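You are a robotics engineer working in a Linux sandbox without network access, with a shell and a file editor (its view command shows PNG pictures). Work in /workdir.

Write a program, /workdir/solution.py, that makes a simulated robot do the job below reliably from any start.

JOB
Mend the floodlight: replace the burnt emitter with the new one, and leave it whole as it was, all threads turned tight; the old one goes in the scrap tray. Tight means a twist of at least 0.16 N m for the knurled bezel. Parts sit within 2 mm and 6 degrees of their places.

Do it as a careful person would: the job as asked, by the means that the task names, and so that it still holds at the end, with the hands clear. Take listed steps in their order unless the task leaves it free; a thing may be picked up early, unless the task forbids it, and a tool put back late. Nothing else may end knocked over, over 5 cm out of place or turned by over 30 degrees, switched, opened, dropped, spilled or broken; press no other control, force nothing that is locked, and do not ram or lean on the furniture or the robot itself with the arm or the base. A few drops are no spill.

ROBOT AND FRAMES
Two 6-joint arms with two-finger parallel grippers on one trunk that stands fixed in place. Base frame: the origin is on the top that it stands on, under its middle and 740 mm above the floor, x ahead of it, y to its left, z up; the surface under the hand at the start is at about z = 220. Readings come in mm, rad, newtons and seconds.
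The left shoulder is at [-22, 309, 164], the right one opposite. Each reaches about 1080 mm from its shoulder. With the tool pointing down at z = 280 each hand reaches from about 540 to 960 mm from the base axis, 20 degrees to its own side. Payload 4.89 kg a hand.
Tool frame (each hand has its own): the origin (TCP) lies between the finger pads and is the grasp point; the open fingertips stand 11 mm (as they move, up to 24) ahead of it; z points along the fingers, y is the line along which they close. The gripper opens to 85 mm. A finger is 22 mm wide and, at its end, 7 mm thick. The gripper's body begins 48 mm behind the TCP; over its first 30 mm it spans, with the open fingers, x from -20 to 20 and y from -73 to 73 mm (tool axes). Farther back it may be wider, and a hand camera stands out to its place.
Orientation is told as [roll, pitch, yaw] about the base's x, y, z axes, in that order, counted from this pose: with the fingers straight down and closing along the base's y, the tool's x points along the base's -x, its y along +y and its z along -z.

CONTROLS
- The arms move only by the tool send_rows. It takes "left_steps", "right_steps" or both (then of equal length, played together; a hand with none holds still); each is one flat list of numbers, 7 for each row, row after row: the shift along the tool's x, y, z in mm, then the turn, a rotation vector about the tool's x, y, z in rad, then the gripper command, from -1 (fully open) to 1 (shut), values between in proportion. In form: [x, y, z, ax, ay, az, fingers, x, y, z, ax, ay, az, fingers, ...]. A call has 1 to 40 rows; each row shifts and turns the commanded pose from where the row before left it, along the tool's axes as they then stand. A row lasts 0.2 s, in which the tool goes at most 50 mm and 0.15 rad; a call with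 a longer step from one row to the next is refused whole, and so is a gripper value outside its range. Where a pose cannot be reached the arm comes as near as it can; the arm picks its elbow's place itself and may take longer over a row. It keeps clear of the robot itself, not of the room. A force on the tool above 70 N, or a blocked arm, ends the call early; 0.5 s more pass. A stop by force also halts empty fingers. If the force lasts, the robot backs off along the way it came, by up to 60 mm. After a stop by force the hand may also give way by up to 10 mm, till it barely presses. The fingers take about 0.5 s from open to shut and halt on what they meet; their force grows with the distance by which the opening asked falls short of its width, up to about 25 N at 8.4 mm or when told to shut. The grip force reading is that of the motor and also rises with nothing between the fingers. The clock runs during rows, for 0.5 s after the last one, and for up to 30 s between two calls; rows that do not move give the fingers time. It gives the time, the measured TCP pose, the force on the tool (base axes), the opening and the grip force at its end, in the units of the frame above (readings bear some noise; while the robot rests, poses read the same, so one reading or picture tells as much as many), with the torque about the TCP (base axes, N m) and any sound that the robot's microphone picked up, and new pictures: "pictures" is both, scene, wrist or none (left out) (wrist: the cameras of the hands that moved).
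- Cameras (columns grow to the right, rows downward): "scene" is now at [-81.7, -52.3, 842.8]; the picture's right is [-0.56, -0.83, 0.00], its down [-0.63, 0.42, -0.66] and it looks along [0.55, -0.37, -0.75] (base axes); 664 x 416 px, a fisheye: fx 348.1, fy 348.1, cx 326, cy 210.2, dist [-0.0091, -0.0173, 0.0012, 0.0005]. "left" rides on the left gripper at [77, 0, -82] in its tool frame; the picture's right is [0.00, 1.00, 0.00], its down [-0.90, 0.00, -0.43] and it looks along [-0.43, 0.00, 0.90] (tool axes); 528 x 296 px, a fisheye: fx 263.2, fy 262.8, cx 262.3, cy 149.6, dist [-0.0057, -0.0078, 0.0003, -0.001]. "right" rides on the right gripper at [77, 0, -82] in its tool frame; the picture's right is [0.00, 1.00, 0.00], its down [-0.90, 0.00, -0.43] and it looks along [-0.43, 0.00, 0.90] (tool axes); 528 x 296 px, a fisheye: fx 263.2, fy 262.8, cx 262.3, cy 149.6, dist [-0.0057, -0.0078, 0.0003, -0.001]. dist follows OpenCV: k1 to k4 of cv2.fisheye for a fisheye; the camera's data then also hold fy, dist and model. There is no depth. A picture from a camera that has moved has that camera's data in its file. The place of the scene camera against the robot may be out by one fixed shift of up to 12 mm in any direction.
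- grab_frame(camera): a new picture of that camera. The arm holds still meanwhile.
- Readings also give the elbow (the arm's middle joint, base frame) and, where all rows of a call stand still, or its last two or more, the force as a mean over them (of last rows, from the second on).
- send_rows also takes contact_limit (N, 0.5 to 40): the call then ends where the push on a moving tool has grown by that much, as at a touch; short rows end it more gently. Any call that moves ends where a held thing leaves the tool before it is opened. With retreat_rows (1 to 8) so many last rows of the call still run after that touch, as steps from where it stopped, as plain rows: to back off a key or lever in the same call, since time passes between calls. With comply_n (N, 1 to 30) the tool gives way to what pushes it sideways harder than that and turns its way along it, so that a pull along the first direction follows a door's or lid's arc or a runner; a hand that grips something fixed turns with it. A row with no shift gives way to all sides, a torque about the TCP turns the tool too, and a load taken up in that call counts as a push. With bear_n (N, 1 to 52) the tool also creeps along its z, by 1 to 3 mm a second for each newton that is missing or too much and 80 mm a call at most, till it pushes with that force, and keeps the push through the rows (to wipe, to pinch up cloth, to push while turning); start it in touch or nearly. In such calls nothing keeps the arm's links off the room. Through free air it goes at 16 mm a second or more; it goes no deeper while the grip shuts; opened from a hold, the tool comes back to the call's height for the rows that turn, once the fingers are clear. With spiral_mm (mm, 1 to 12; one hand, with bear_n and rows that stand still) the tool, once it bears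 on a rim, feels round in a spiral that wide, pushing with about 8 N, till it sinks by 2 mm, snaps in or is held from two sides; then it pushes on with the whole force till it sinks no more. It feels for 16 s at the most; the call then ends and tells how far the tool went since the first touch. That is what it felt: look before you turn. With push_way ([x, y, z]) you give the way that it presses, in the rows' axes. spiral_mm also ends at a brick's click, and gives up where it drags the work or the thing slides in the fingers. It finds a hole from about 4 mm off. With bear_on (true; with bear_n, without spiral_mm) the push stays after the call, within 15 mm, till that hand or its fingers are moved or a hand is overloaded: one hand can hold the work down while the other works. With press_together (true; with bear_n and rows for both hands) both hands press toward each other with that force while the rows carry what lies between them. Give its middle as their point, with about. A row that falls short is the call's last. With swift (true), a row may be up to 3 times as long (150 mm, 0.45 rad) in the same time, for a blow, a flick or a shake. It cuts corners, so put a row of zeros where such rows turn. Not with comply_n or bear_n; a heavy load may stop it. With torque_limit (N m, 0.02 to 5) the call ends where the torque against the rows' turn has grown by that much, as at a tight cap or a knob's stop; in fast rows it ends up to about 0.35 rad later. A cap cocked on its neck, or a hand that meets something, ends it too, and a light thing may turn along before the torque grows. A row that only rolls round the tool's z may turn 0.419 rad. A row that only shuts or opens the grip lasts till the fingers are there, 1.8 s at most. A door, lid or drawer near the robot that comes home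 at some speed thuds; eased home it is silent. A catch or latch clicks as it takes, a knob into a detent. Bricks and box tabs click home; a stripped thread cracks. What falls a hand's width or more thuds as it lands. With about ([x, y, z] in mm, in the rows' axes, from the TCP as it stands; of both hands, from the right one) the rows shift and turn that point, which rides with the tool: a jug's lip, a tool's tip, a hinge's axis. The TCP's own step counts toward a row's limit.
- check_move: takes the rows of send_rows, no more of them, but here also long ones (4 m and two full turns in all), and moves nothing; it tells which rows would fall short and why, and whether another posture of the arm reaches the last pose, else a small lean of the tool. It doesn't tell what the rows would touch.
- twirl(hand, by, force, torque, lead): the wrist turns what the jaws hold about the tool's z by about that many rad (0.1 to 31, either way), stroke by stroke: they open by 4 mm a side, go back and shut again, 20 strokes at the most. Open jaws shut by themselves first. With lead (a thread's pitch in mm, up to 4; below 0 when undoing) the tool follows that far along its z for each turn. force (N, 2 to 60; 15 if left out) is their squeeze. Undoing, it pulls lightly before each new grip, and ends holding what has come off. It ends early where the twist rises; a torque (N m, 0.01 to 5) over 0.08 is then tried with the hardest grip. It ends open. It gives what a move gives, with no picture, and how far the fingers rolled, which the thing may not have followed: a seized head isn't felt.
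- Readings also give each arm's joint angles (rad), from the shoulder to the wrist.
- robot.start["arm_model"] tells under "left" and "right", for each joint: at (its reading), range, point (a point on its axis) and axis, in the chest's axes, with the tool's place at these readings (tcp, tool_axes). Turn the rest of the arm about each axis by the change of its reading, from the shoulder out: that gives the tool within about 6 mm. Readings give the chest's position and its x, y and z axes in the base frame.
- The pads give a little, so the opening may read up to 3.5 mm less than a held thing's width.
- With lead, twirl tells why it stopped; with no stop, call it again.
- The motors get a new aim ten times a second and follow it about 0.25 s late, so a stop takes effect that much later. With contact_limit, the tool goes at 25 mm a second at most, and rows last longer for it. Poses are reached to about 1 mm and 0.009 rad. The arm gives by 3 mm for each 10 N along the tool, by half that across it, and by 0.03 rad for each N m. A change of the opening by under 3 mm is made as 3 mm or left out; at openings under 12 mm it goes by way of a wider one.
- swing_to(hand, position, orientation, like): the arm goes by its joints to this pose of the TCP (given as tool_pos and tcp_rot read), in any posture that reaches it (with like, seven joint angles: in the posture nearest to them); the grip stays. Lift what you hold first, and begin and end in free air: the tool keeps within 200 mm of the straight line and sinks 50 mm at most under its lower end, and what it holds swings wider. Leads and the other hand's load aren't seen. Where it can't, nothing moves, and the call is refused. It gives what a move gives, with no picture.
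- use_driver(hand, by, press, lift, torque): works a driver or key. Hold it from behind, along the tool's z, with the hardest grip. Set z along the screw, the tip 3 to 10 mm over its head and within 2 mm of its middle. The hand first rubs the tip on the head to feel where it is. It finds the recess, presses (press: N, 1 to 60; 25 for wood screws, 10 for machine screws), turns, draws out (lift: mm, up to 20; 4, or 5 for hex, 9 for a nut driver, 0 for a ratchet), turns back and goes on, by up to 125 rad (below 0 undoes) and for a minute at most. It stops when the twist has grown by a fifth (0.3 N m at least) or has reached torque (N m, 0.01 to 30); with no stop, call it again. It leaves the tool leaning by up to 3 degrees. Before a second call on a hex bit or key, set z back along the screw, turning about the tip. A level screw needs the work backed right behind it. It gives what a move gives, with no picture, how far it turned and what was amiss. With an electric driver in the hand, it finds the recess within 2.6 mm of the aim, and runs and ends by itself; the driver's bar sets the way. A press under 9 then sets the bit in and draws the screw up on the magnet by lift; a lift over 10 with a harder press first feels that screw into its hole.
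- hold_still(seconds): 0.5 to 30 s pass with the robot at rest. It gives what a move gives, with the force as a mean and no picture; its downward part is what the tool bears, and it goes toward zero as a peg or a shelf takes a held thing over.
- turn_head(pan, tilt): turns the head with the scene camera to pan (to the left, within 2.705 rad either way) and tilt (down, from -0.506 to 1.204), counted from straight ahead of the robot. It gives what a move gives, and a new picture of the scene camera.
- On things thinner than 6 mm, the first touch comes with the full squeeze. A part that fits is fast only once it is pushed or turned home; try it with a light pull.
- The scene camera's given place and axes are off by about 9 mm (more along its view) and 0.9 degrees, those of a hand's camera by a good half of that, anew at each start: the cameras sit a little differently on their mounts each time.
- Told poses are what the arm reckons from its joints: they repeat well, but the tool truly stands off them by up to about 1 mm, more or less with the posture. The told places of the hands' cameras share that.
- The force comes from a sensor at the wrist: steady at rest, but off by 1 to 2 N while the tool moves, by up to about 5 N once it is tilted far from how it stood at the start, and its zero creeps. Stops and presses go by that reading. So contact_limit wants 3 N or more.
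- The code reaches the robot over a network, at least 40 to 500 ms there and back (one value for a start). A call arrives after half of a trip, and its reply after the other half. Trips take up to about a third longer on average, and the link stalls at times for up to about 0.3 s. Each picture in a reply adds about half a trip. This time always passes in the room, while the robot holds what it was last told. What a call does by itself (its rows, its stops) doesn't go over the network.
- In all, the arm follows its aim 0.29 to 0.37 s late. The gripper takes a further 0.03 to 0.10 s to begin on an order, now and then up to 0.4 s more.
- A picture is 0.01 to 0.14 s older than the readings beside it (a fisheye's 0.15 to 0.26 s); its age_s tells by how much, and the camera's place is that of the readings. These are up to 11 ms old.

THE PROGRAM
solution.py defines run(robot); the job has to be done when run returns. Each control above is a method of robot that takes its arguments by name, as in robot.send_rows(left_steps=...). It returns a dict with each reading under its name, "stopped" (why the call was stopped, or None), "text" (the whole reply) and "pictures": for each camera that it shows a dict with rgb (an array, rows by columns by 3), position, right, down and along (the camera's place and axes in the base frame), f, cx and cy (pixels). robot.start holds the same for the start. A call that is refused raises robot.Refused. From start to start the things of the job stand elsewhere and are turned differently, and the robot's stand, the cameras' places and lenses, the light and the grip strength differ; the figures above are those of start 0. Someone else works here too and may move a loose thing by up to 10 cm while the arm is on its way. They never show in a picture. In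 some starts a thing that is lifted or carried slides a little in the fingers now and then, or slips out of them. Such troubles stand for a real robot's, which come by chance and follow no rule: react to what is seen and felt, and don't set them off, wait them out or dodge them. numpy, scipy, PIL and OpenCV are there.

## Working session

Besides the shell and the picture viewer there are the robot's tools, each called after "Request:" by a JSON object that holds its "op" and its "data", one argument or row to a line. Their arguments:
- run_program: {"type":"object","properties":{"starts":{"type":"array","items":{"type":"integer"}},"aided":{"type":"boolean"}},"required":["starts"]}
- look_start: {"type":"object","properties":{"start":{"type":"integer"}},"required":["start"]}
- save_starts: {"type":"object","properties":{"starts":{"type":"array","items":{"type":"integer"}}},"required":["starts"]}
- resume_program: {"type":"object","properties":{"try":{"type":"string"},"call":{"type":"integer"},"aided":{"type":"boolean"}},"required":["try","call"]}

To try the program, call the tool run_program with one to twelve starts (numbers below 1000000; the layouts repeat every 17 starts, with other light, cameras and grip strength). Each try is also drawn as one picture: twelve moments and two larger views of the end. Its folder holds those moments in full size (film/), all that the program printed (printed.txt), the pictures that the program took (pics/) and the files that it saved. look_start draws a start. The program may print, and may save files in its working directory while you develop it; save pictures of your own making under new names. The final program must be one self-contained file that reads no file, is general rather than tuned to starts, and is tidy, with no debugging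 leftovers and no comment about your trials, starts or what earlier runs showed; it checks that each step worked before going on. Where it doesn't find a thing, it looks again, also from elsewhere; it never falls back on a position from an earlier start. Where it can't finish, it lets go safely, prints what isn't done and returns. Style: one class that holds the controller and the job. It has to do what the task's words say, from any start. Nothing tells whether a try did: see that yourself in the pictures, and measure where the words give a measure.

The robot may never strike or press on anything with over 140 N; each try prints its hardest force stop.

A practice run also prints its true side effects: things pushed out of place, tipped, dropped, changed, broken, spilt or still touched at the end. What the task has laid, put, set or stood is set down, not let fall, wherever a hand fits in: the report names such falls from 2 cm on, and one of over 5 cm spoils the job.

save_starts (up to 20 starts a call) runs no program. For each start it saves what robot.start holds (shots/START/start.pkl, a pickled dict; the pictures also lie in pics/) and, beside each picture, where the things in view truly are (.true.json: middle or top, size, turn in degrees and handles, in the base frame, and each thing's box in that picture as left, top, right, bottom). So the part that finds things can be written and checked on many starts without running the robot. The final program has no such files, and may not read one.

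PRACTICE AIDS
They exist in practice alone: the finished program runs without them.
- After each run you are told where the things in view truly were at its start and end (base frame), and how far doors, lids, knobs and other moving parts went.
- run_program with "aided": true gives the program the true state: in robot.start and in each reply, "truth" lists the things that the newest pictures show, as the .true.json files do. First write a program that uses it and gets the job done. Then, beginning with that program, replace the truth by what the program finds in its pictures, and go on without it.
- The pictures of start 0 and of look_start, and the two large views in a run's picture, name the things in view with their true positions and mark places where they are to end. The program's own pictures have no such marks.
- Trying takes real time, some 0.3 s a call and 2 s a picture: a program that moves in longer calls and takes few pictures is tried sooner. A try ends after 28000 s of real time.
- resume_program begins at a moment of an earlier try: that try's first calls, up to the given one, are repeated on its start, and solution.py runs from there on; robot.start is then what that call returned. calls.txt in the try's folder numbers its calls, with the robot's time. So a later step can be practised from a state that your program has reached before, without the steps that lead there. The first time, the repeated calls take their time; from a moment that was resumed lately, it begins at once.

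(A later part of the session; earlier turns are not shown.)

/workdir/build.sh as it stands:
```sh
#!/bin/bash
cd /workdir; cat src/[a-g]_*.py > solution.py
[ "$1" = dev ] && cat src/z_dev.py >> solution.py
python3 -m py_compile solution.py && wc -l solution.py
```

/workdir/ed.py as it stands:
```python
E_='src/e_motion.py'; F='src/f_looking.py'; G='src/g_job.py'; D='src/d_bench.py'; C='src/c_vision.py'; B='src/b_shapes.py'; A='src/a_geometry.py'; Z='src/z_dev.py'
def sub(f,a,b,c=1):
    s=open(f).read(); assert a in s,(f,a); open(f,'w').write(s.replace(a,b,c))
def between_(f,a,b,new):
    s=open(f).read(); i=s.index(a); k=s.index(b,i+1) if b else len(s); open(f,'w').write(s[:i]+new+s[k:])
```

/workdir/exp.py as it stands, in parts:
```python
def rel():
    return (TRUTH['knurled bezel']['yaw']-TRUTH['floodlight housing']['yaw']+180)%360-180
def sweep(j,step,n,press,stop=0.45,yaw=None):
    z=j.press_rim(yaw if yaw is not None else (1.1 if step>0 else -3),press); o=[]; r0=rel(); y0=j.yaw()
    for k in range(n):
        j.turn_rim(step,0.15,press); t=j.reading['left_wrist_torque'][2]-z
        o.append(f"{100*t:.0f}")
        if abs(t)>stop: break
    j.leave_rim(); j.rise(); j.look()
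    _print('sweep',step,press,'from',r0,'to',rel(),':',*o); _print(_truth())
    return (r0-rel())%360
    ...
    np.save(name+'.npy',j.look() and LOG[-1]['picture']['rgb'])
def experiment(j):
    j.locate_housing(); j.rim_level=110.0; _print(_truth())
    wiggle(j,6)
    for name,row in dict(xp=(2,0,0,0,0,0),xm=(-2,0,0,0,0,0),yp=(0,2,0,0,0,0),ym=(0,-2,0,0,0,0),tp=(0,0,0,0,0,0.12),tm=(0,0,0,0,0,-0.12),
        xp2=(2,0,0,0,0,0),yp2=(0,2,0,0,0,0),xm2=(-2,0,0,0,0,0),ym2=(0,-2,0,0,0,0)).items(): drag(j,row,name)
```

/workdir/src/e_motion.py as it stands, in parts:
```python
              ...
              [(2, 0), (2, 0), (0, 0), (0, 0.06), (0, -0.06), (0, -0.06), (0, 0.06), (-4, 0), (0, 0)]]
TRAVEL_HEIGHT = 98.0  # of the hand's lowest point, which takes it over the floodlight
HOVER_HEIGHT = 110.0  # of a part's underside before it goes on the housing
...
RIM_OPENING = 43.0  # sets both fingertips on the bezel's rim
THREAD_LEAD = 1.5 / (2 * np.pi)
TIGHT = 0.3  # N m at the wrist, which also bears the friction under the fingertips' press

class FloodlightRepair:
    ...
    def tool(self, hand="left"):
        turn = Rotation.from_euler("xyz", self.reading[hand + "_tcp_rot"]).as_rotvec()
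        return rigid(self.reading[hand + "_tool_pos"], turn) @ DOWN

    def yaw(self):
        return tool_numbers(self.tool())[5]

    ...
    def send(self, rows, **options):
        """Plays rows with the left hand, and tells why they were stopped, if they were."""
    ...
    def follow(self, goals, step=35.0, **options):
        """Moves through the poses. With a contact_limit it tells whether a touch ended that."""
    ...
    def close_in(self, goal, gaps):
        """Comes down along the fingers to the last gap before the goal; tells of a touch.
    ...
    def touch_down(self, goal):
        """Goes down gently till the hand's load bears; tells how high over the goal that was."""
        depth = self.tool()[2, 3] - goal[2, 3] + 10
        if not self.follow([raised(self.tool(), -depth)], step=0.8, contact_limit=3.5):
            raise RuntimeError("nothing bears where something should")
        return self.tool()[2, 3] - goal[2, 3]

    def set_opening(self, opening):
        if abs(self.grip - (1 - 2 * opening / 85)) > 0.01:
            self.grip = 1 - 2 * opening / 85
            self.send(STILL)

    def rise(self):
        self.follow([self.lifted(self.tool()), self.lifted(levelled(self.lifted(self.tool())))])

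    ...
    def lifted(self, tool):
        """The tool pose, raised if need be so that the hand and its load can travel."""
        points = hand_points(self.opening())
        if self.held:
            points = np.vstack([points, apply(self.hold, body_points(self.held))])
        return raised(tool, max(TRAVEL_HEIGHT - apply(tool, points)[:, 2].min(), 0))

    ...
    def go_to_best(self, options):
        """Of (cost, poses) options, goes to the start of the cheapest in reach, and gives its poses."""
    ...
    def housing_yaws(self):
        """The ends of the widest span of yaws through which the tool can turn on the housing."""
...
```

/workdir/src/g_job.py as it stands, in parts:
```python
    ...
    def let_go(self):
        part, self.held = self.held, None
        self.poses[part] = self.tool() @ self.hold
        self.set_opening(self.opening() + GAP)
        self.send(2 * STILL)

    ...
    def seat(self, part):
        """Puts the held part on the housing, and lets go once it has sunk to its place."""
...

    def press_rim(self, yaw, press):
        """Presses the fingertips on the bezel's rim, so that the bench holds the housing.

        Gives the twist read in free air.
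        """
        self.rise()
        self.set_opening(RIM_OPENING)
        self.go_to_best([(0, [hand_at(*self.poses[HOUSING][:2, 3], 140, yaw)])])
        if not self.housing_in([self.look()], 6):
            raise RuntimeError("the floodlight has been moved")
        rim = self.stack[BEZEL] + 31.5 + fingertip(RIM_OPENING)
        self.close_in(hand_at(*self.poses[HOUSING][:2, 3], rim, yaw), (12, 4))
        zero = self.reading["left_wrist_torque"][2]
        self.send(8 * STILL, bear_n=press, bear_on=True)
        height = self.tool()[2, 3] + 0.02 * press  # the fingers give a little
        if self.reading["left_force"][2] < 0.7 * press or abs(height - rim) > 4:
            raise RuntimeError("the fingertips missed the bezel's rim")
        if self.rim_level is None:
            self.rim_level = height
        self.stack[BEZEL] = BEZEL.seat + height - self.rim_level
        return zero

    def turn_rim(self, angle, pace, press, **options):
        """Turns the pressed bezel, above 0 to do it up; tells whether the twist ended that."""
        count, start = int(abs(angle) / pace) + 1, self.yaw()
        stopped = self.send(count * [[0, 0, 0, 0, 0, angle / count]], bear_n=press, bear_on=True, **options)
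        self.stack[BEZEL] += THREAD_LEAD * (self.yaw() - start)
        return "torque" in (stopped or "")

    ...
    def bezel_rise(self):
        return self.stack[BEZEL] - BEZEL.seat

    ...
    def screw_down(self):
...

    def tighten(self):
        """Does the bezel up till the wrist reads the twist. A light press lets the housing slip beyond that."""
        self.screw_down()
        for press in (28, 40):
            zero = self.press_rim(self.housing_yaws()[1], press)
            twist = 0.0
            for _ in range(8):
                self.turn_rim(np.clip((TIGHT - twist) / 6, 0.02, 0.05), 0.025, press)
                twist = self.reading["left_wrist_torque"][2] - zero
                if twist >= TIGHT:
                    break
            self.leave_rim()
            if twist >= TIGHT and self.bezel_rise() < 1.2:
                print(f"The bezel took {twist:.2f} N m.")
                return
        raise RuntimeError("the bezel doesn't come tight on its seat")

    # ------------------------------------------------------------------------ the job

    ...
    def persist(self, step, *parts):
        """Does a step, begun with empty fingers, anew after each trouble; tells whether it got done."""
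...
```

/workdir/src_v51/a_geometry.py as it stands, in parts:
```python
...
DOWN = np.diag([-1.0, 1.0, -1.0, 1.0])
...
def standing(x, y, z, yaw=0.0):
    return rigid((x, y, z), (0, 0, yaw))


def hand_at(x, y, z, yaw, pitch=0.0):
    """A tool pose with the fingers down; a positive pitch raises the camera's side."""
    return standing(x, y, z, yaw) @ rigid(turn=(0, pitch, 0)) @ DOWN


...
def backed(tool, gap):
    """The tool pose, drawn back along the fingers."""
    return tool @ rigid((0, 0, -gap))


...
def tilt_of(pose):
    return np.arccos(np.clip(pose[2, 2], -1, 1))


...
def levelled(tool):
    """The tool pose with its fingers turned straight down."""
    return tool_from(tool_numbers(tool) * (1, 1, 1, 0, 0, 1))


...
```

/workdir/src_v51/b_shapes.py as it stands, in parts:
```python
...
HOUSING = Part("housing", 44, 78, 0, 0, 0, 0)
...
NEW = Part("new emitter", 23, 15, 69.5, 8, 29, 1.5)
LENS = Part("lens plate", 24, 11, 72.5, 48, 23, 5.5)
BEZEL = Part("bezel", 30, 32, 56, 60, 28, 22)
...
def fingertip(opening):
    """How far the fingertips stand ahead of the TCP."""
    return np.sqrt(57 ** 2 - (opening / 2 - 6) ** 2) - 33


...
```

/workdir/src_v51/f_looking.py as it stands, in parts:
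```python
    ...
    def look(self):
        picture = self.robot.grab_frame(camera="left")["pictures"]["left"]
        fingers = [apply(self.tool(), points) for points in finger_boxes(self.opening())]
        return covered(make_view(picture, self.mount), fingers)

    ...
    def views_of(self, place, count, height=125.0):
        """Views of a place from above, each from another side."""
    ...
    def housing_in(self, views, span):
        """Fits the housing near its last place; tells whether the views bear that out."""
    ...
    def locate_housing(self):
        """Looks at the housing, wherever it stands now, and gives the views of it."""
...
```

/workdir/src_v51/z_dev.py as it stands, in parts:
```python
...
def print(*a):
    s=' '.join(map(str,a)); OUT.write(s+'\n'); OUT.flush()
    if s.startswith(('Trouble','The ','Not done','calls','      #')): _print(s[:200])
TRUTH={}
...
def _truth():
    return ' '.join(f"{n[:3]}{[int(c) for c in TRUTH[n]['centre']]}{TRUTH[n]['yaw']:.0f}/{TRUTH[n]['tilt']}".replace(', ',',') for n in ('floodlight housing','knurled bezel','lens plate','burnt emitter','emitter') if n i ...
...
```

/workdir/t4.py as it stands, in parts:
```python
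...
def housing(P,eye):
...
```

```bash
cd /workdir && cat ed.py && python3 - <<'E'
from ed import *
between_(G,'    def tighten(self):','    # ------------------------------------------------------------------------ the job','''    def settle_lens(self):
        """Rubs the lens plate down through the bezel: one that sits proud stops the bezel short of its seat."""
        goal = self.over_floodlight(self.yaw(), STUB_OPENING, LENS.seat + LENS.height)
        self.close_in(goal, (16, 7))
        if self.touch_down(goal) > 3:
            raise RuntimeError("the fingertips missed the lens plate")
        self.send(RUB, bear_n=12)
        self.lift_off()

    def twist_up(self):
        """Does the bezel up in small steps till it is tight or gives no more, and gives the twist."""
        low, high = self.housing_yaws()
        zero, twist, firm_steps = self.press_rim(high, 45), 0.0, 0
        while twist < TIGHT and firm_steps < 10 and self.yaw() > max(low, high - 2.5):
            self.turn_rim(0.025 if twist > 0.1 else 0.05, 0.05, 45)
            twist = self.reading["left_wrist_torque"][2] - zero
            firm_steps += twist > 0.2
        self.lift_off()
        return twist

    def tighten(self):
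        self.screw_down()
        self.settle_lens()
        for _ in range(3):
            twist = self.twist_up()
            if twist >= TIGHT and self.bezel_rise() < 1.2:
                print(f"The bezel took {twist:.2f} N m.")
                return
        raise RuntimeError("the bezel doesn't come tight on its seat")

''')
between_(G,'    def press_rim(self, yaw, press):','        zero = self.reading["left_wrist_torque"][2]\n        self.send(8','''    def over_floodlight(self, yaw, opening, height):
        """Takes the hand over the floodlight, and gives the pose that has the fingertips at that height on it."""
        self.rise()
        self.set_opening(opening)
        self.go_to_best([(0, [hand_at(*self.poses[HOUSING][:2, 3], 140, yaw)])])
        if not self.housing_in([self.look()], 6):
            raise RuntimeError("the floodlight has been moved")
        return hand_at(*self.poses[HOUSING][:2, 3], height + fingertip(opening), yaw)

    def press_rim(self, yaw, press):
        """Presses the fingertips on the bezel's rim, so that the bench holds the housing.

        Gives the twist read in free air.
        """
        goal = self.over_floodlight(yaw, RIM_OPENING, self.stack[BEZEL] + 31.5)
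        self.close_in(goal, (12, 4))
''')
sub(G,'abs(height - rim) > 4','abs(height - goal[2, 3]) > 4')
s=open(G).read().replace('leave_rim','lift_off'); open(G,'w').write(s)
sub(E_,'TIGHT = 0.3  #','TIGHT = 0.45  #')
sub(E_,'THREAD_LEAD =','STUB_OPENING = 15.0  # sets them on the lens plate, beside the emitter\'s stub\nTHREAD_LEAD =')
sub(E_,'TRAVEL_HEIGHT =','RUB = [[shift, 0, 0, 0, 0, 0.04 * shift] for shift in (0, 0, 0, 1, -1, -1, 1, 0, 0)]\nTRAVEL_HEIGHT =')
s=open('exp.py').read().replace('leave_rim','lift_off')
s=s[:s.index('def experiment')]+'''
def experiment(j):
    j.locate_housing(); j.rim_level=110.0; _print(_truth(),rel())
    j.settle_lens(); t=j.twist_up(); j.rise(); j.look(); _print(t,rel(),j.bezel_rise(),_truth())
    sweep(j,-0.03,20,45,1)
'''
open('exp.py','w').write(s)
E
python3 mkx.py 054_start26 74; grep -n "def press_rim" -A18 src/g_job.py
```

```text
E_='src/e_motion.py'; F='src/f_looking.py'; G='src/g_job.py'; D='src/d_bench.py'; C='src/c_vision.py'; B='src/b_shapes.py'; A='src/a_geometry.py'; Z='src/z_dev.py'
def sub(f,a,b,c=1):
    s=open(f).read(); assert a in s,(f,a); open(f,'w').write(s.replace(a,b,c))
def between_(f,a,b,new):
    s=open(f).read(); i=s.index(a); k=s.index(b,i+1) if b else len(s); open(f,'w').write(s[:i]+new+s[k:])
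call 395 _run_code/tighten/press_rim ['housing', 'new emitter', 'bezel', 'lens plate', 'burnt emitter'] {'new emitter': 69.5, 'lens plate': 72.5, 'bezel': np.float64(56.00769329437369)} None 42.5
215:    def press_rim(self, yaw, press):
216-        """Presses the fingertips on the bezel's rim, so that the bench holds the housing.
217-
218-        Gives the twist read in free air.
219-        """
220-        goal = self.over_floodlight(yaw, RIM_OPENING, self.stack[BEZEL] + 31.5)
221-        self.close_in(goal, (12, 4))
222-        zero = self.reading["left_wrist_torque"][2]
223-        self.send(8 * STILL, bear_n=press, bear_on=True)
224-        height = self.tool()[2, 3] + 0.02 * press  # the fingers give a little
225-        if self.reading["left_force"][2] < 0.7 * press or abs(height - goal[2, 3]) > 4:
226-            raise RuntimeError("the fingertips missed the bezel's rim")
227-        if self.rim_level is None:
228-            self.rim_level = height
229-        self.stack[BEZEL] = BEZEL.seat + height - self.rim_level
230-        return zero
231-
232-    def turn_rim(self, angle, pace, press, **options):
233-        """Turns the pressed bezel, above 0 to do it up; tells whether the twist ended that."""
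```

Request:
{"op": "resume_program", "data": {
  "try": "054_start26",
  "call": 404,
  "aided": true
}}

```text
start 26: the program ran to its end; ended at 846 s after 110 calls; force stops 0; side effects: none; picture: runs/073_start26/film.png
truly, at the start (base frame, mm): floodlight housing middle [183.0, -237.0, 39.0], turned -126.0 degrees; emitter middle [179.0, 52.0, 8.0], turned 89.0 degrees; lens plate middle [183.0, -237.0, 78.0], turned -126.0 degrees; knurled bezel middle [183.0, -237.0, 72.0], turned -126.0 degrees; burnt emitter middle [183.0, -237.0, 77.0], turned -126.0 degrees; flood scrap top [251.0, -425.0, 4.0], turned -101.0 degrees; leaflet middle [482.0, -228.0, 133.0], turned -90.0 degrees; ribbed block middle [248.0, -30.0, 8.0], turned -90.0 degrees; ribbed block middle [145.0, 1.0, 8.0], turned -96.0 degrees; leaflet middle [487.0, 290.0, 133.0], turned -90.0 degrees
truly, at the end (base frame, mm): floodlight housing middle [183.0, -239.0, 39.0], turned -128.0 degrees; emitter middle [182.0, -239.0, 77.0], turned -129.0 degrees; lens plate middle [182.0, -239.0, 78.0], turned -130.0 degrees; knurled bezel middle [183.0, -239.0, 71.0], turned -179.0 degrees; burnt emitter middle [252.0, -425.0, 12.0], turned -127.0 degrees; flood scrap top [251.0, -425.0, 4.0], turned -101.0 degrees; scrap tray middle [251.0, -425.0, 14.0], turned -101.0 degrees; white keypad middle [28.0, -105.0, 8.0], turned -89.0 degrees; ribbed block middle [248.0, -30.0, 8.0], turned -90.0 degrees; ribbed block middle [145.0, 1.0, 8.0], turned -96.0 degrees; leaflet middle [482.0, -228.0, 133.0], turned -90.0 degrees
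flo[183,-235,39]-127/0 knu[183,-235,72]-110/0 len[182,-235,78]-127/0 bur[252,-425,12]-127/0 emi[182,-236,77]-128/0 17.0
0.5 -83.0 -0.6244638458812517 flo[182,-237,39]-129/0 knu[182,-237,71]148/0 len[182,-238,77]-131/0 bur[252,-425,12]-127/0 emi[182,-238,76]-131/0
sweep -0.03 45 from -83.0 to -51.0 : -43 -21 -33 -22 0 -14 -9 -11 1 -1 -8 -10 -7 0 -2 4 0 -1 -5 -7
flo[183,-239,39]-128/0 knu[183,-239,71]-179/0 len[182,-239,78]-130/0 bur[252,-425,12]-127/0 emi[182,-239,77]-129/0
```

```bash
cd /workdir && python3 - <<'E'
s=open('exp.py').read()
s=s[:s.index('def experiment')]+'''
def tumble(j,part,name,place,pitch,z=110,yaw=-1.57):
    j.persist(j.fetch,part,False); j.rise()
    j.go_to_best([(0,[hand_at(*place,z,yaw,pitch)])]); j.let_go(); j.set_opening(85); j.robot.hold_still(seconds=1.5); j.rise()
    j.poses[part]=standing(*place,0); j.views_of(place,1,160); t=TRUTH[name]; _print('dropped',t['centre'],t['tilt']); return t['tilt']
def experiment(j):
    j.persist(j.locate,NEW); j.persist(j.take_off,LENS); j.persist(j.scrap)
    for k in range(5):
        if tumble(j,NEW,'emitter',(190,100),1.5+0.1*k)>100: break
    _print(j.persist(j.put_on,NEW),_truth())
'''
open('exp.py','w').write(s)
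E
python3 mkx.py 054_start26 26
```

```text
call 142 locate/locate_housing/views_of ['housing', 'new emitter', 'bezel'] {'burnt emitter': 69.5, 'lens plate': 72.5} None 84.8
```

Request:
{"op": "resume_program", "data": {
  "try": "054_start26",
  "call": 142,
  "aided": true
}}

```text
start 26: the program crashed; ended at 499 s after 159 calls; force stops 0; side effects: none; picture: runs/074_start26/film.png
truly, at the start (base frame, mm): floodlight housing middle [183.0, -237.0, 39.0], turned -126.0 degrees; emitter middle [179.0, 52.0, 8.0], turned 89.0 degrees; lens plate middle [183.0, -237.0, 78.0], turned -126.0 degrees; knurled bezel middle [183.0, -237.0, 72.0], turned -126.0 degrees; burnt emitter middle [183.0, -237.0, 77.0], turned -126.0 degrees; flood scrap top [251.0, -425.0, 4.0], turned -101.0 degrees; leaflet middle [482.0, -228.0, 133.0], turned -90.0 degrees; ribbed block middle [248.0, -30.0, 8.0], turned -90.0 degrees; ribbed block middle [145.0, 1.0, 8.0], turned -96.0 degrees; leaflet middle [487.0, 290.0, 133.0], turned -90.0 degrees
truly, at the end (base frame, mm): floodlight housing middle [181.0, -236.0, 39.0], turned -123.0 degrees; emitter middle [189.0, 192.0, 8.0], turned 118.0 degrees; lens plate middle [294.0, -193.0, 6.0], turned -126.0 degrees; knurled bezel middle [186.0, -120.0, 16.0], turned -119.0 degrees; burnt emitter middle [252.0, -425.0, 12.0], turned -124.0 degrees; flood scrap top [251.0, -425.0, 4.0], turned -101.0 degrees; ribbed block middle [145.0, 1.0, 8.0], turned -96.0 degrees; ribbed block middle [248.0, -30.0, 8.0], turned -90.0 degrees; blue balun carton middle [208.0, 290.0, 8.0], turned -86.0 degrees; white keypad middle [28.0, -105.0, 8.0], turned -89.0 degrees; leaflet middle [487.0, 290.0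, 133.0], turned -90.0 degrees; leaflet middle [482.0, -228.0, 133.0], turned -90.0 degrees
truly, parts that move: brown mailer right inner wall turns from 90 (shut) to 0 (open) degrees: 0 at the start, 0 to 0 on the way, 0 at the end; brown mailer right wall top turns from 90 (shut) to 0 (open) degrees: 0 at the start, 0 to 0 on the way, 0 at the end
      #159 499s stopped in row 19 (left hand): the held thing left the tool; the commanded pose is now the measured one None ['heard: thud'] [190. 100. 110.]
Traceback (most recent call last):
  File "solution.py", line 1475, in run
    try: experiment(j)
         ~~~~~~~~~~^^^
  File "solution.py", line 1546, in experiment
    if tumble(j,NEW,'emitter',(190,100),1.5+0.1*k)>100: break
       ~~~~~~^^^^^^^^^^^^^^^^^^^^^^^^^^^^^^^^^^^^^
  File "solution.py", line 1541, in tumble
    j.go_to_best([(0,[hand_at(*place,z,yaw,pitch)])]); j.let_go(); j.set_opening(85); j.robot.hold_still(seconds=1.5); j.rise()
    ~~~~~~~~~~~~^^^^^^^^^^^^^^^^^^^^^^^^^^^^^^^^^^^^^
  File "solution.py", line 826, in go_to_best
    self.follow(way)
    ~~~~~~~~~~~^^^^^
  File "solution.py", line 702, in follow
    stopped = self.send(rows_through([self.tool()] + poses[first:first + 38]) + 2 * STILL, **options)
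  File "solution.py", line 692, in send
    raise RuntimeError(f"the {part.name} slipped out of the fingers")
RuntimeError: the new emitter slipped out of the fingers
```

```bash
cd /workdir && python3 - <<'E'
s=open('exp.py').read()
s=s.replace("    j.go_to_best([(0,[hand_at(*place,z,yaw,pitch)])]); j.let_go(); j.set_opening(85)","    try: j.go_to_best([(0,[hand_at(*place,z,yaw,pitch)])]); j.let_go()\n    except RuntimeError as e: _print(e)\n    j.set_opening(85)")
s=s.replace("(190,100),1.5+0.1*k","(230,130),1.5+0.1*k,125+15*k")
open('exp.py','w').write(s)
E
python3 mkx.py 054_start26 26
```

```text
call 142 locate/locate_housing/views_of ['housing', 'new emitter', 'bezel'] {'burnt emitter': 69.5, 'lens plate': 72.5} None 84.8
```

Request:
{"op": "resume_program", "data": {
  "try": "054_start26",
  "call": 142,
  "aided": true
}}

```text
start 26: the program ran to its end; ended at 591 s after 208 calls; force stops 0; side effects: flood board is still touched; picture: runs/075_start26/film.png
truly, at the start (base frame, mm): floodlight housing middle [183.0, -237.0, 39.0], turned -126.0 degrees; emitter middle [179.0, 52.0, 8.0], turned 89.0 degrees; lens plate middle [183.0, -237.0, 78.0], turned -126.0 degrees; knurled bezel middle [183.0, -237.0, 72.0], turned -126.0 degrees; burnt emitter middle [183.0, -237.0, 77.0], turned -126.0 degrees; flood scrap top [251.0, -425.0, 4.0], turned -101.0 degrees; leaflet middle [482.0, -228.0, 133.0], turned -90.0 degrees; ribbed block middle [248.0, -30.0, 8.0], turned -90.0 degrees; ribbed block middle [145.0, 1.0, 8.0], turned -96.0 degrees; leaflet middle [487.0, 290.0, 133.0], turned -90.0 degrees
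truly, at the end (base frame, mm): floodlight housing middle [181.0, -236.0, 39.0], turned -124.0 degrees; emitter middle [226.0, 240.0, 82.0], turned -137.0 degrees; lens plate middle [294.0, -193.0, 6.0], turned -126.0 degrees; knurled bezel middle [186.0, -120.0, 16.0], turned -119.0 degrees; burnt emitter middle [252.0, -425.0, 12.0], turned -124.0 degrees; flood scrap top [251.0, -425.0, 4.0], turned -101.0 degrees; blue balun carton middle [207.0, 297.0, 8.0], turned -79.0 degrees; brown mailer right inner wall middle [102.0, 415.0, 2.0], turned to 0.0 degrees (shut 90.0, open 0.0); leaflet middle [487.0, 290.0, 133.0], turned -90.0 degrees; brown mailer right wall top middle [102.0, 451.0, 2.0], turned to 0.0 degrees (shut 90.0, open 0.0); ribbed block middle [145.0, 1.0, 8.0], turned -96.0 degrees; ribbed block middle [248.0, -30.0, 8.0], turned -90.0 degrees; brown mailer right outer wall middle [102.0, 488.0, 2.0], turned to -0.0 degrees (shut 90.0, open 0.0); brown mailer right front ear middle [13.0, 500.0, 2.0], turned to -0.0 degrees (shut 90.0, open 0.0); brown mailer back wall middle [192.0, 620.0, 2.0], turned to -0.0 degrees (shut 90.0, open 0.0); brown mailer lid middle [281.0, 620.0, 2.0], turned to -0.0 degrees (shut 90.0, open 0.0)
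truly, parts that move: brown mailer right inner wall turns from 90 (shut) to 0 (open) degrees: 0 at the start, 0 to 0 on the way, 0 at the end; brown mailer right wall top turns from 90 (shut) to 0 (open) degrees: 0 at the start, 0 to 0 on the way, 0 at the end; brown mailer right back ear turns from 90 (shut) to 0 (open) degrees: 0 at the start, 0 to 0 on the way, 0 at the end; brown mailer right outer wall turns from 90 (shut) to 0 (open) degrees: -0 at the start, -0 to -0 on the way, -0 at the end; brown mailer right lid wing turns from 90 (shut) to 0 (open) degrees: 0 at the start, 0 to 0 on the way, 0 at the end; brown mailer back wall turns from 90 (shut) to 0 (open) degrees: -0 at the start, -0 to -0 on the way, -0 at the end; brown mailer tuck flap turns from 90 (shut) to 0 (open) degrees: -0 at the start, -0 to -0 on the way, -0 at the end; brown mailer front wall turns from 90 (shut) to 0 (open) degrees: 0 at the start, 0 to 0 on the way, 0 at the end
      #159 500s None None ['heard: thud'] [231. 130. 125.]
dropped [228.0, 239.0, 8.0] 149
Trouble: the arm fell short of a pose.
Trouble: the arm fell short of a pose.
Trouble: the arm fell short of a pose.
Trouble: the arm fell short of a pose.
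Trouble: the arm fell short of a pose.
Trouble: the arm fell short of a pose.
False flo[181,-236,39]-124/0 knu[186,-120,16]-119/0 len[294,-193,6]-126/0 bur[252,-425,12]-124/0 emi[228,239,8]-138/149
```

```bash
cd /workdir && tail -22 runs/075_start26/full.txt | cut -c1-220; sed -n 1,111p src/a_geometry.py
```

```text
#146 p33 476s locate(new emitter) -> <[179.7  52.8   0.4] y88.8 t0.1> flo[181,-236,39]-124/0 knu[186,-120,16]-119/0 len[294,-193,6]-126/0 bur[252,-425,12]-124/0 emi[179,52,8]89/0
#154 p34 489s close_on(new emitter, <[179.7  52.8   0.4] y88.8 t0.1>, 8) -> None [179.8  53.1  29.4] F[-0.4, 0.2, 0.1] T0.01 w8.0
#155 p34 491s ease_up() -> None [179.8  53.   35.5] F[-0.8, -0.4, -0.3] T-0.01 w8.0
#155 p34 491s take(new emitter, <[179.7  52.8   0.4] y88.8 t0.1>, False) -> None 
      #159 500s None None ['heard: thud'] [231. 130. 125.]
#181 p40 527s survey(False) -> [3] 
#187 p42 560s locate(new emitter) -> <[227.2 237.3  14.8] y-79.3 t148.5> flo[181,-236,39]-124/0 knu[186,-120,16]-119/0 len[294,-193,6]-126/0 bur[252,-425,12]-124/0 emi[228,239,8]-138/149
#201 p43 582s close_on(new emitter, <[227.2 237.3  14.8] y-79.3 t148.5>, 46) -> None [233.6 246.2  26.4] F[-1.0, -0.8, -0.9] T0.07 w45.5
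#202 p43 584s ease_up() -> None [234.  246.1  32.2] F[-1.1, -0.3, -2.0] T0.09 w45.5
#202 p43 584s take(new emitter, <[227.2 237.3  14.8] y-79.3 t148.5>, True) -> None 
#203 set_aside() !! the arm fell short of a pose | 
Trouble: the arm fell short of a pose.
#204 set_aside() !! the arm fell short of a pose | 
Trouble: the arm fell short of a pose.
#205 set_aside() !! the arm fell short of a pose | 
Trouble: the arm fell short of a pose.
#206 set_aside() !! the arm fell short of a pose | 
Trouble: the arm fell short of a pose.
#207 set_aside() !! the arm fell short of a pose | 
Trouble: the arm fell short of a pose.
#208 set_aside() !! the arm fell short of a pose | 
Trouble: the arm fell short of a pose.
"""Mends the floodlight with the left arm, guided by the left hand's camera.

Lengths are in mm, angles in rad, forces in N. Poses are 4 x 4 matrices in the base frame.
A part's frame has its origin in the middle of its underside, z along its axis and x along
the line through the two pins.
"""

from collections import namedtuple
from itertools import product

import cv2
import numpy as np
from scipy import ndimage
from scipy.optimize import least_squares
from scipy.spatial.transform import Rotation

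# ---------------------------------------------------------------------------- poses

DOWN = np.diag([-1.0, 1.0, -1.0, 1.0])
WRIST_MIDDLE = -1.4  # the yaw in the middle of the left wrist's range over the bench
PITCHES = (-0.5, 1.12)  # between these the camera and the wrist stay clear of the bench


def rigid(position=(0, 0, 0), turn=(0, 0, 0)):
    pose = np.eye(4)
    pose[:3, :3] = Rotation.from_rotvec(turn).as_matrix()
    pose[:3, 3] = position
    return pose


def standing(x, y, z, yaw=0.0):
    return rigid((x, y, z), (0, 0, yaw))


def hand_at(x, y, z, yaw, pitch=0.0):
    """A tool pose with the fingers down; a positive pitch raises the camera's side."""
    return standing(x, y, z, yaw) @ rigid(turn=(0, pitch, 0)) @ DOWN


def raised(pose, height):
    return rigid((0, 0, height)) @ pose


def backed(tool, gap):
    """The tool pose, drawn back along the fingers."""
    return tool @ rigid((0, 0, -gap))


def inverse(pose):
    return np.linalg.inv(pose)


def apply(pose, points):
    return np.asarray(points) @ pose[:3, :3].T + pose[:3, 3]


def turn_of(pose):
    return Rotation.from_matrix(pose[:3, :3]).as_rotvec()


def wrap(angle, period=2 * np.pi):
    return (angle + period / 2) % period - period / 2


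def yaw_of(pose):
    return np.arctan2(pose[1, 0] - pose[0, 1], pose[0, 0] + pose[1, 1])


def tilt_of(pose):
    return np.arccos(np.clip(pose[2, 2], -1, 1))


def apart(a, b):
    """The level distance between two poses."""
    return np.linalg.norm(a[:2, 3] - b[:2, 3])


def tool_numbers(tool):
    """A tool pose as position, lean and yaw, which blend without winding up the wrist."""
    yaw = WRIST_MIDDLE + wrap(yaw_of(tool @ DOWN) - WRIST_MIDDLE)
    lean = turn_of(tool @ DOWN @ standing(0, 0, 0, -yaw))
    return np.array([*tool[:3, 3], *lean[:2], yaw])


def tool_from(numbers):
    return rigid(numbers[:3], (*numbers[3:5], 0)) @ hand_at(0, 0, 0, numbers[5])


def levelled(tool):
    """The tool pose with its fingers turned straight down."""
    return tool_from(tool_numbers(tool) * (1, 1, 1, 0, 0, 1))


def pitch_of(up):
    """The tool's pitch at which this direction in the tool's frame points up."""
    return np.arctan2(up[0], -up[2])


def between(start, goal, step, angle):
    """The tool poses after start up to goal, at most a step and an angle from each other."""
    a, b = tool_numbers(start), tool_numbers(goal)
    count = int(max(np.linalg.norm((b - a)[:3]) / step, np.linalg.norm((b - a)[3:]) / angle)) + 1
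    return [tool_from(numbers) for numbers in np.linspace(a, b, count + 1)[1:]]


def rows_through(poses):
    """The shift and turn from each pose to the next, along the tool's axes."""
    steps = [inverse(a) @ b for a, b in zip(poses, poses[1:])]
    return [[*step[:3, 3], *turn_of(step)] for step in steps]
```

View /workdir/runs/075_start26/film.png

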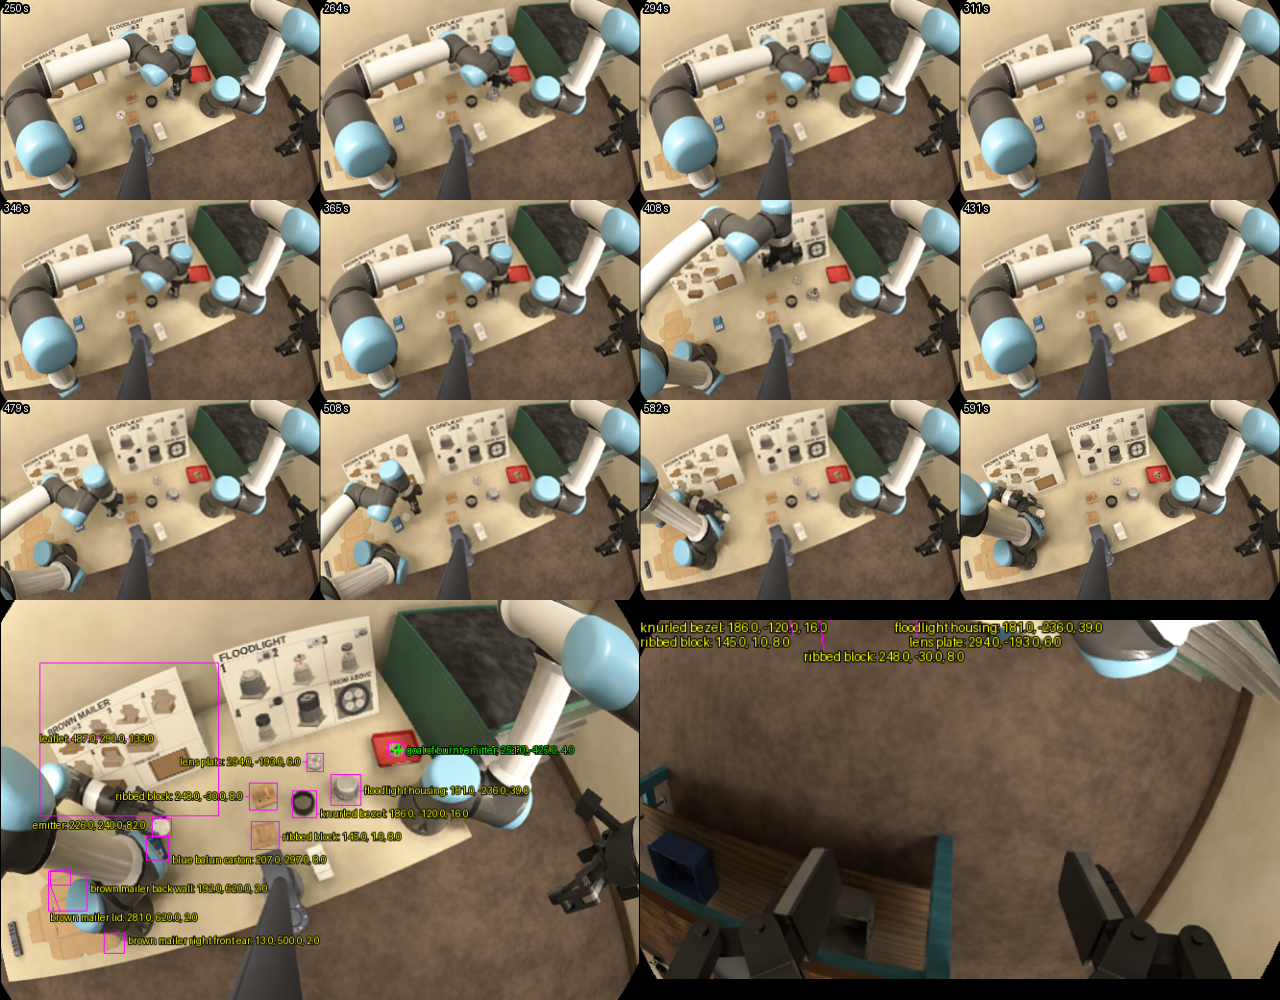

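```bash
cd /workdir && python3 - <<'E'
from ed import *
between_(E_,'    def rise(self):','    def park_right_arm','''    def rise(self):
        """Takes the hand up to travel and sets it upright; a leaning one draws back the way it came."""
        up = self.lifted(backed(self.tool(), 45 * (tilt_of(self.tool() @ DOWN) > 0.2)))
        self.follow([up, self.lifted(levelled(up))])

''')
E
python3 mkx.py 054_start26 26
```

```text
call 142 locate/locate_housing/views_of ['housing', 'new emitter', 'bezel'] {'burnt emitter': 69.5, 'lens plate': 72.5} None 84.8
```

Request:
{"op": "resume_program", "data": {
  "try": "054_start26",
  "call": 142,
  "aided": true
}}

```text
start 26: the program ran to its end; ended at 725 s after 297 calls; force stops 0; side effects: none; picture: runs/076_start26/film.png
truly, at the start (base frame, mm): floodlight housing middle [183.0, -237.0, 39.0], turned -126.0 degrees; emitter middle [179.0, 52.0, 8.0], turned 89.0 degrees; lens plate middle [183.0, -237.0, 78.0], turned -126.0 degrees; knurled bezel middle [183.0, -237.0, 72.0], turned -126.0 degrees; burnt emitter middle [183.0, -237.0, 77.0], turned -126.0 degrees; flood scrap top [251.0, -425.0, 4.0], turned -101.0 degrees; leaflet middle [482.0, -228.0, 133.0], turned -90.0 degrees; ribbed block middle [248.0, -30.0, 8.0], turned -90.0 degrees; ribbed block middle [145.0, 1.0, 8.0], turned -96.0 degrees; leaflet middle [487.0, 290.0, 133.0], turned -90.0 degrees
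truly, at the end (base frame, mm): floodlight housing middle [182.0, -236.0, 39.0], turned -126.0 degrees; emitter middle [182.0, -236.0, 77.0], turned -125.0 degrees; lens plate middle [294.0, -193.0, 6.0], turned -126.0 degrees; knurled bezel middle [186.0, -120.0, 16.0], turned -119.0 degrees; burnt emitter middle [252.0, -425.0, 12.0], turned -125.0 degrees; flood scrap top [251.0, -425.0, 4.0], turned -101.0 degrees; white keypad middle [28.0, -105.0, 8.0], turned -89.0 degrees; scrap tray middle [251.0, -425.0, 14.0], turned -101.0 degrees; ribbed block middle [248.0, -30.0, 8.0], turned -90.0 degrees; ribbed block middle [145.0, 1.0, 8.0], turned -96.0 degrees; leaflet middle [482.0, -228.0, 133.0], turned -90.0 degrees
truly, parts that move: brown mailer right inner wall turns from 90 (shut) to 0 (open) degrees: 0 at the start, 0 to 0 on the way, 0 at the end; brown mailer right wall top turns from 90 (shut) to 0 (open) degrees: 0 at the start, 0 to 0 on the way, 0 at the end; brown mailer right back ear turns from 90 (shut) to 0 (open) degrees: 0 at the start, 0 to 0 on the way, 0 at the end; brown mailer right outer wall turns from 90 (shut) to 0 (open) degrees: -0 at the start, -0 to -0 on the way, -0 at the end; brown mailer right lid wing turns from 90 (shut) to 0 (open) degrees: 0 at the start, 0 to 0 on the way, 0 at the end; brown mailer back wall turns from 90 (shut) to 0 (open) degrees: -0 at the start, -0 to -0 on the way, -0 at the end; brown mailer lid turns from 90 (shut) to 0 (open) degrees: -0 at the start, -0 to -0 on the way, -0 at the end; brown mailer tuck flap turns from 90 (shut) to 0 (open) degrees: -0 at the start, -0 to -0 on the way, -0 at the end
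      #123 442s None None ['heard: thud'] [230. 130. 125.]
dropped [232.0, 247.0, 8.0] 149
True flo[182,-236,39]-126/0 knu[186,-120,16]-119/0 len[294,-193,6]-126/0 bur[252,-425,12]-125/0 emi[182,-236,77]-125/0
```

```bash
cd /workdir && tail -32 runs/076_start26/full.txt | grep -v "housing_in\|close_on\|ease_up" | cut -c1-230
```

```text
#145 p32 469s survey(False) -> [3] 
#151 p34 500s locate(new emitter) -> <[233.  244.9  14.4] y-47.7 t148.7> flo[182,-236,39]-126/0 knu[186,-120,16]-119/0 len[294,-193,6]-126/0 bur[252,-425,12]-125/0 emi[232,247,8]-121/149
#174 p35 519s take(new emitter, <[233.  244.9  14.4] y-47.7 t148.7>, True) -> None 
#178 p36 528s look_past_load() -> view <[  0.8   0.  -14. ] y50.8 t154.4>
#181 p36 540s touch_down(<[246.3 149.2  29.8] y-71.6 t115.8>) -> 3.36 [246.6 149.4  33.2] F[-1.8, 1.1, 2.3] T-0.27 w45.5
#184 p36 546s stand(<[242.4 160.9  23. ] y-21.3 t90.3>, 8) -> True 
#184 p36 546s set_aside() -> None 
#201 p41 565s survey(False) -> [3] 
#222 p47 616s locate(new emitter) -> <[231.  200.   14.4] y164.8 t149.6> flo[182,-236,39]-126/0 knu[186,-120,16]-119/0 len[294,-193,6]-126/0 bur[252,-425,12]-125/0 emi[232,195,8]-129/149
#231 p48 635s take(new emitter, <[231.  200.   14.4] y164.8 t149.6>, True) -> None 
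#237 p49 643s look_past_load() -> view <[  2.    0.  -13.6] y-120.0 t86.1>
#240 p49 655s touch_down(<[276.4 128.6  30.3] y-91.7 t151.4>) -> 0.66 [276.1 128.9  31. ] F[0.0, -0.5, -0.4] T0.05 w45.2
#243 p49 660s stand(<[276.2 120.3  19.4] y148.2 t57.4>, 8) -> True 
#243 p49 660s set_aside() -> None 
#250 p51 667s locate(new emitter) -> <[275.1 129.7   0.5] y151.3 t0.6> flo[182,-236,39]-126/0 knu[186,-120,16]-119/0 len[294,-193,6]-126/0 bur[252,-425,12]-125/0 emi[275,129,8]151/0
#274 p52 685s take(new emitter, <[275.1 129.7   0.5] y151.3 t0.6>, True) -> None 
#278 p53 693s look_past_load() -> view <[ -1.6  -1.  -29. ] y-15.8 t0.4>
#281 p53 701s touch_down(<[ 189. -242.  107.] y97.6 t179.6>) -> 0.45 [ 189.3 -241.5  107.5] F[-0.3, 0.0, 0.5] T0.03 w8.0
#282 p53 703s gauge(<[ 182.5 -237.3  107. ] y97.6 t179.6>) -> None <[ -1.6  -1.  -29.5] y-15.8 t0.4>
#283 p54 703s look_past_load() -> view <[ -1.4  -1.3 -29.5] y-17.1 t0.3>
#287 p54 714s touch_down(<[ 183.  -237.2   99. ] y126.3 t179.7>) -> -0.30 [ 182.9 -236.6   98.7] F[-0.6, 0.1, 0.8] T0.02 w8.0
#289 p54 716s seat(new emitter) -> None 
#297 p56 725s locate(new emitter) -> <[ 182.4 -235.    69.4] y-125.3 t0.3> flo[182,-236,39]-126/0 knu[186,-120,16]-119/0 len[294,-193,6]-126/0 bur[252,-425,12]-125/0 emi[182,-236,77]-125/0
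```

```bash
cd /workdir && cp -r src src_v77 && ./build.sh dev
```

```text
1463 solution.py
```

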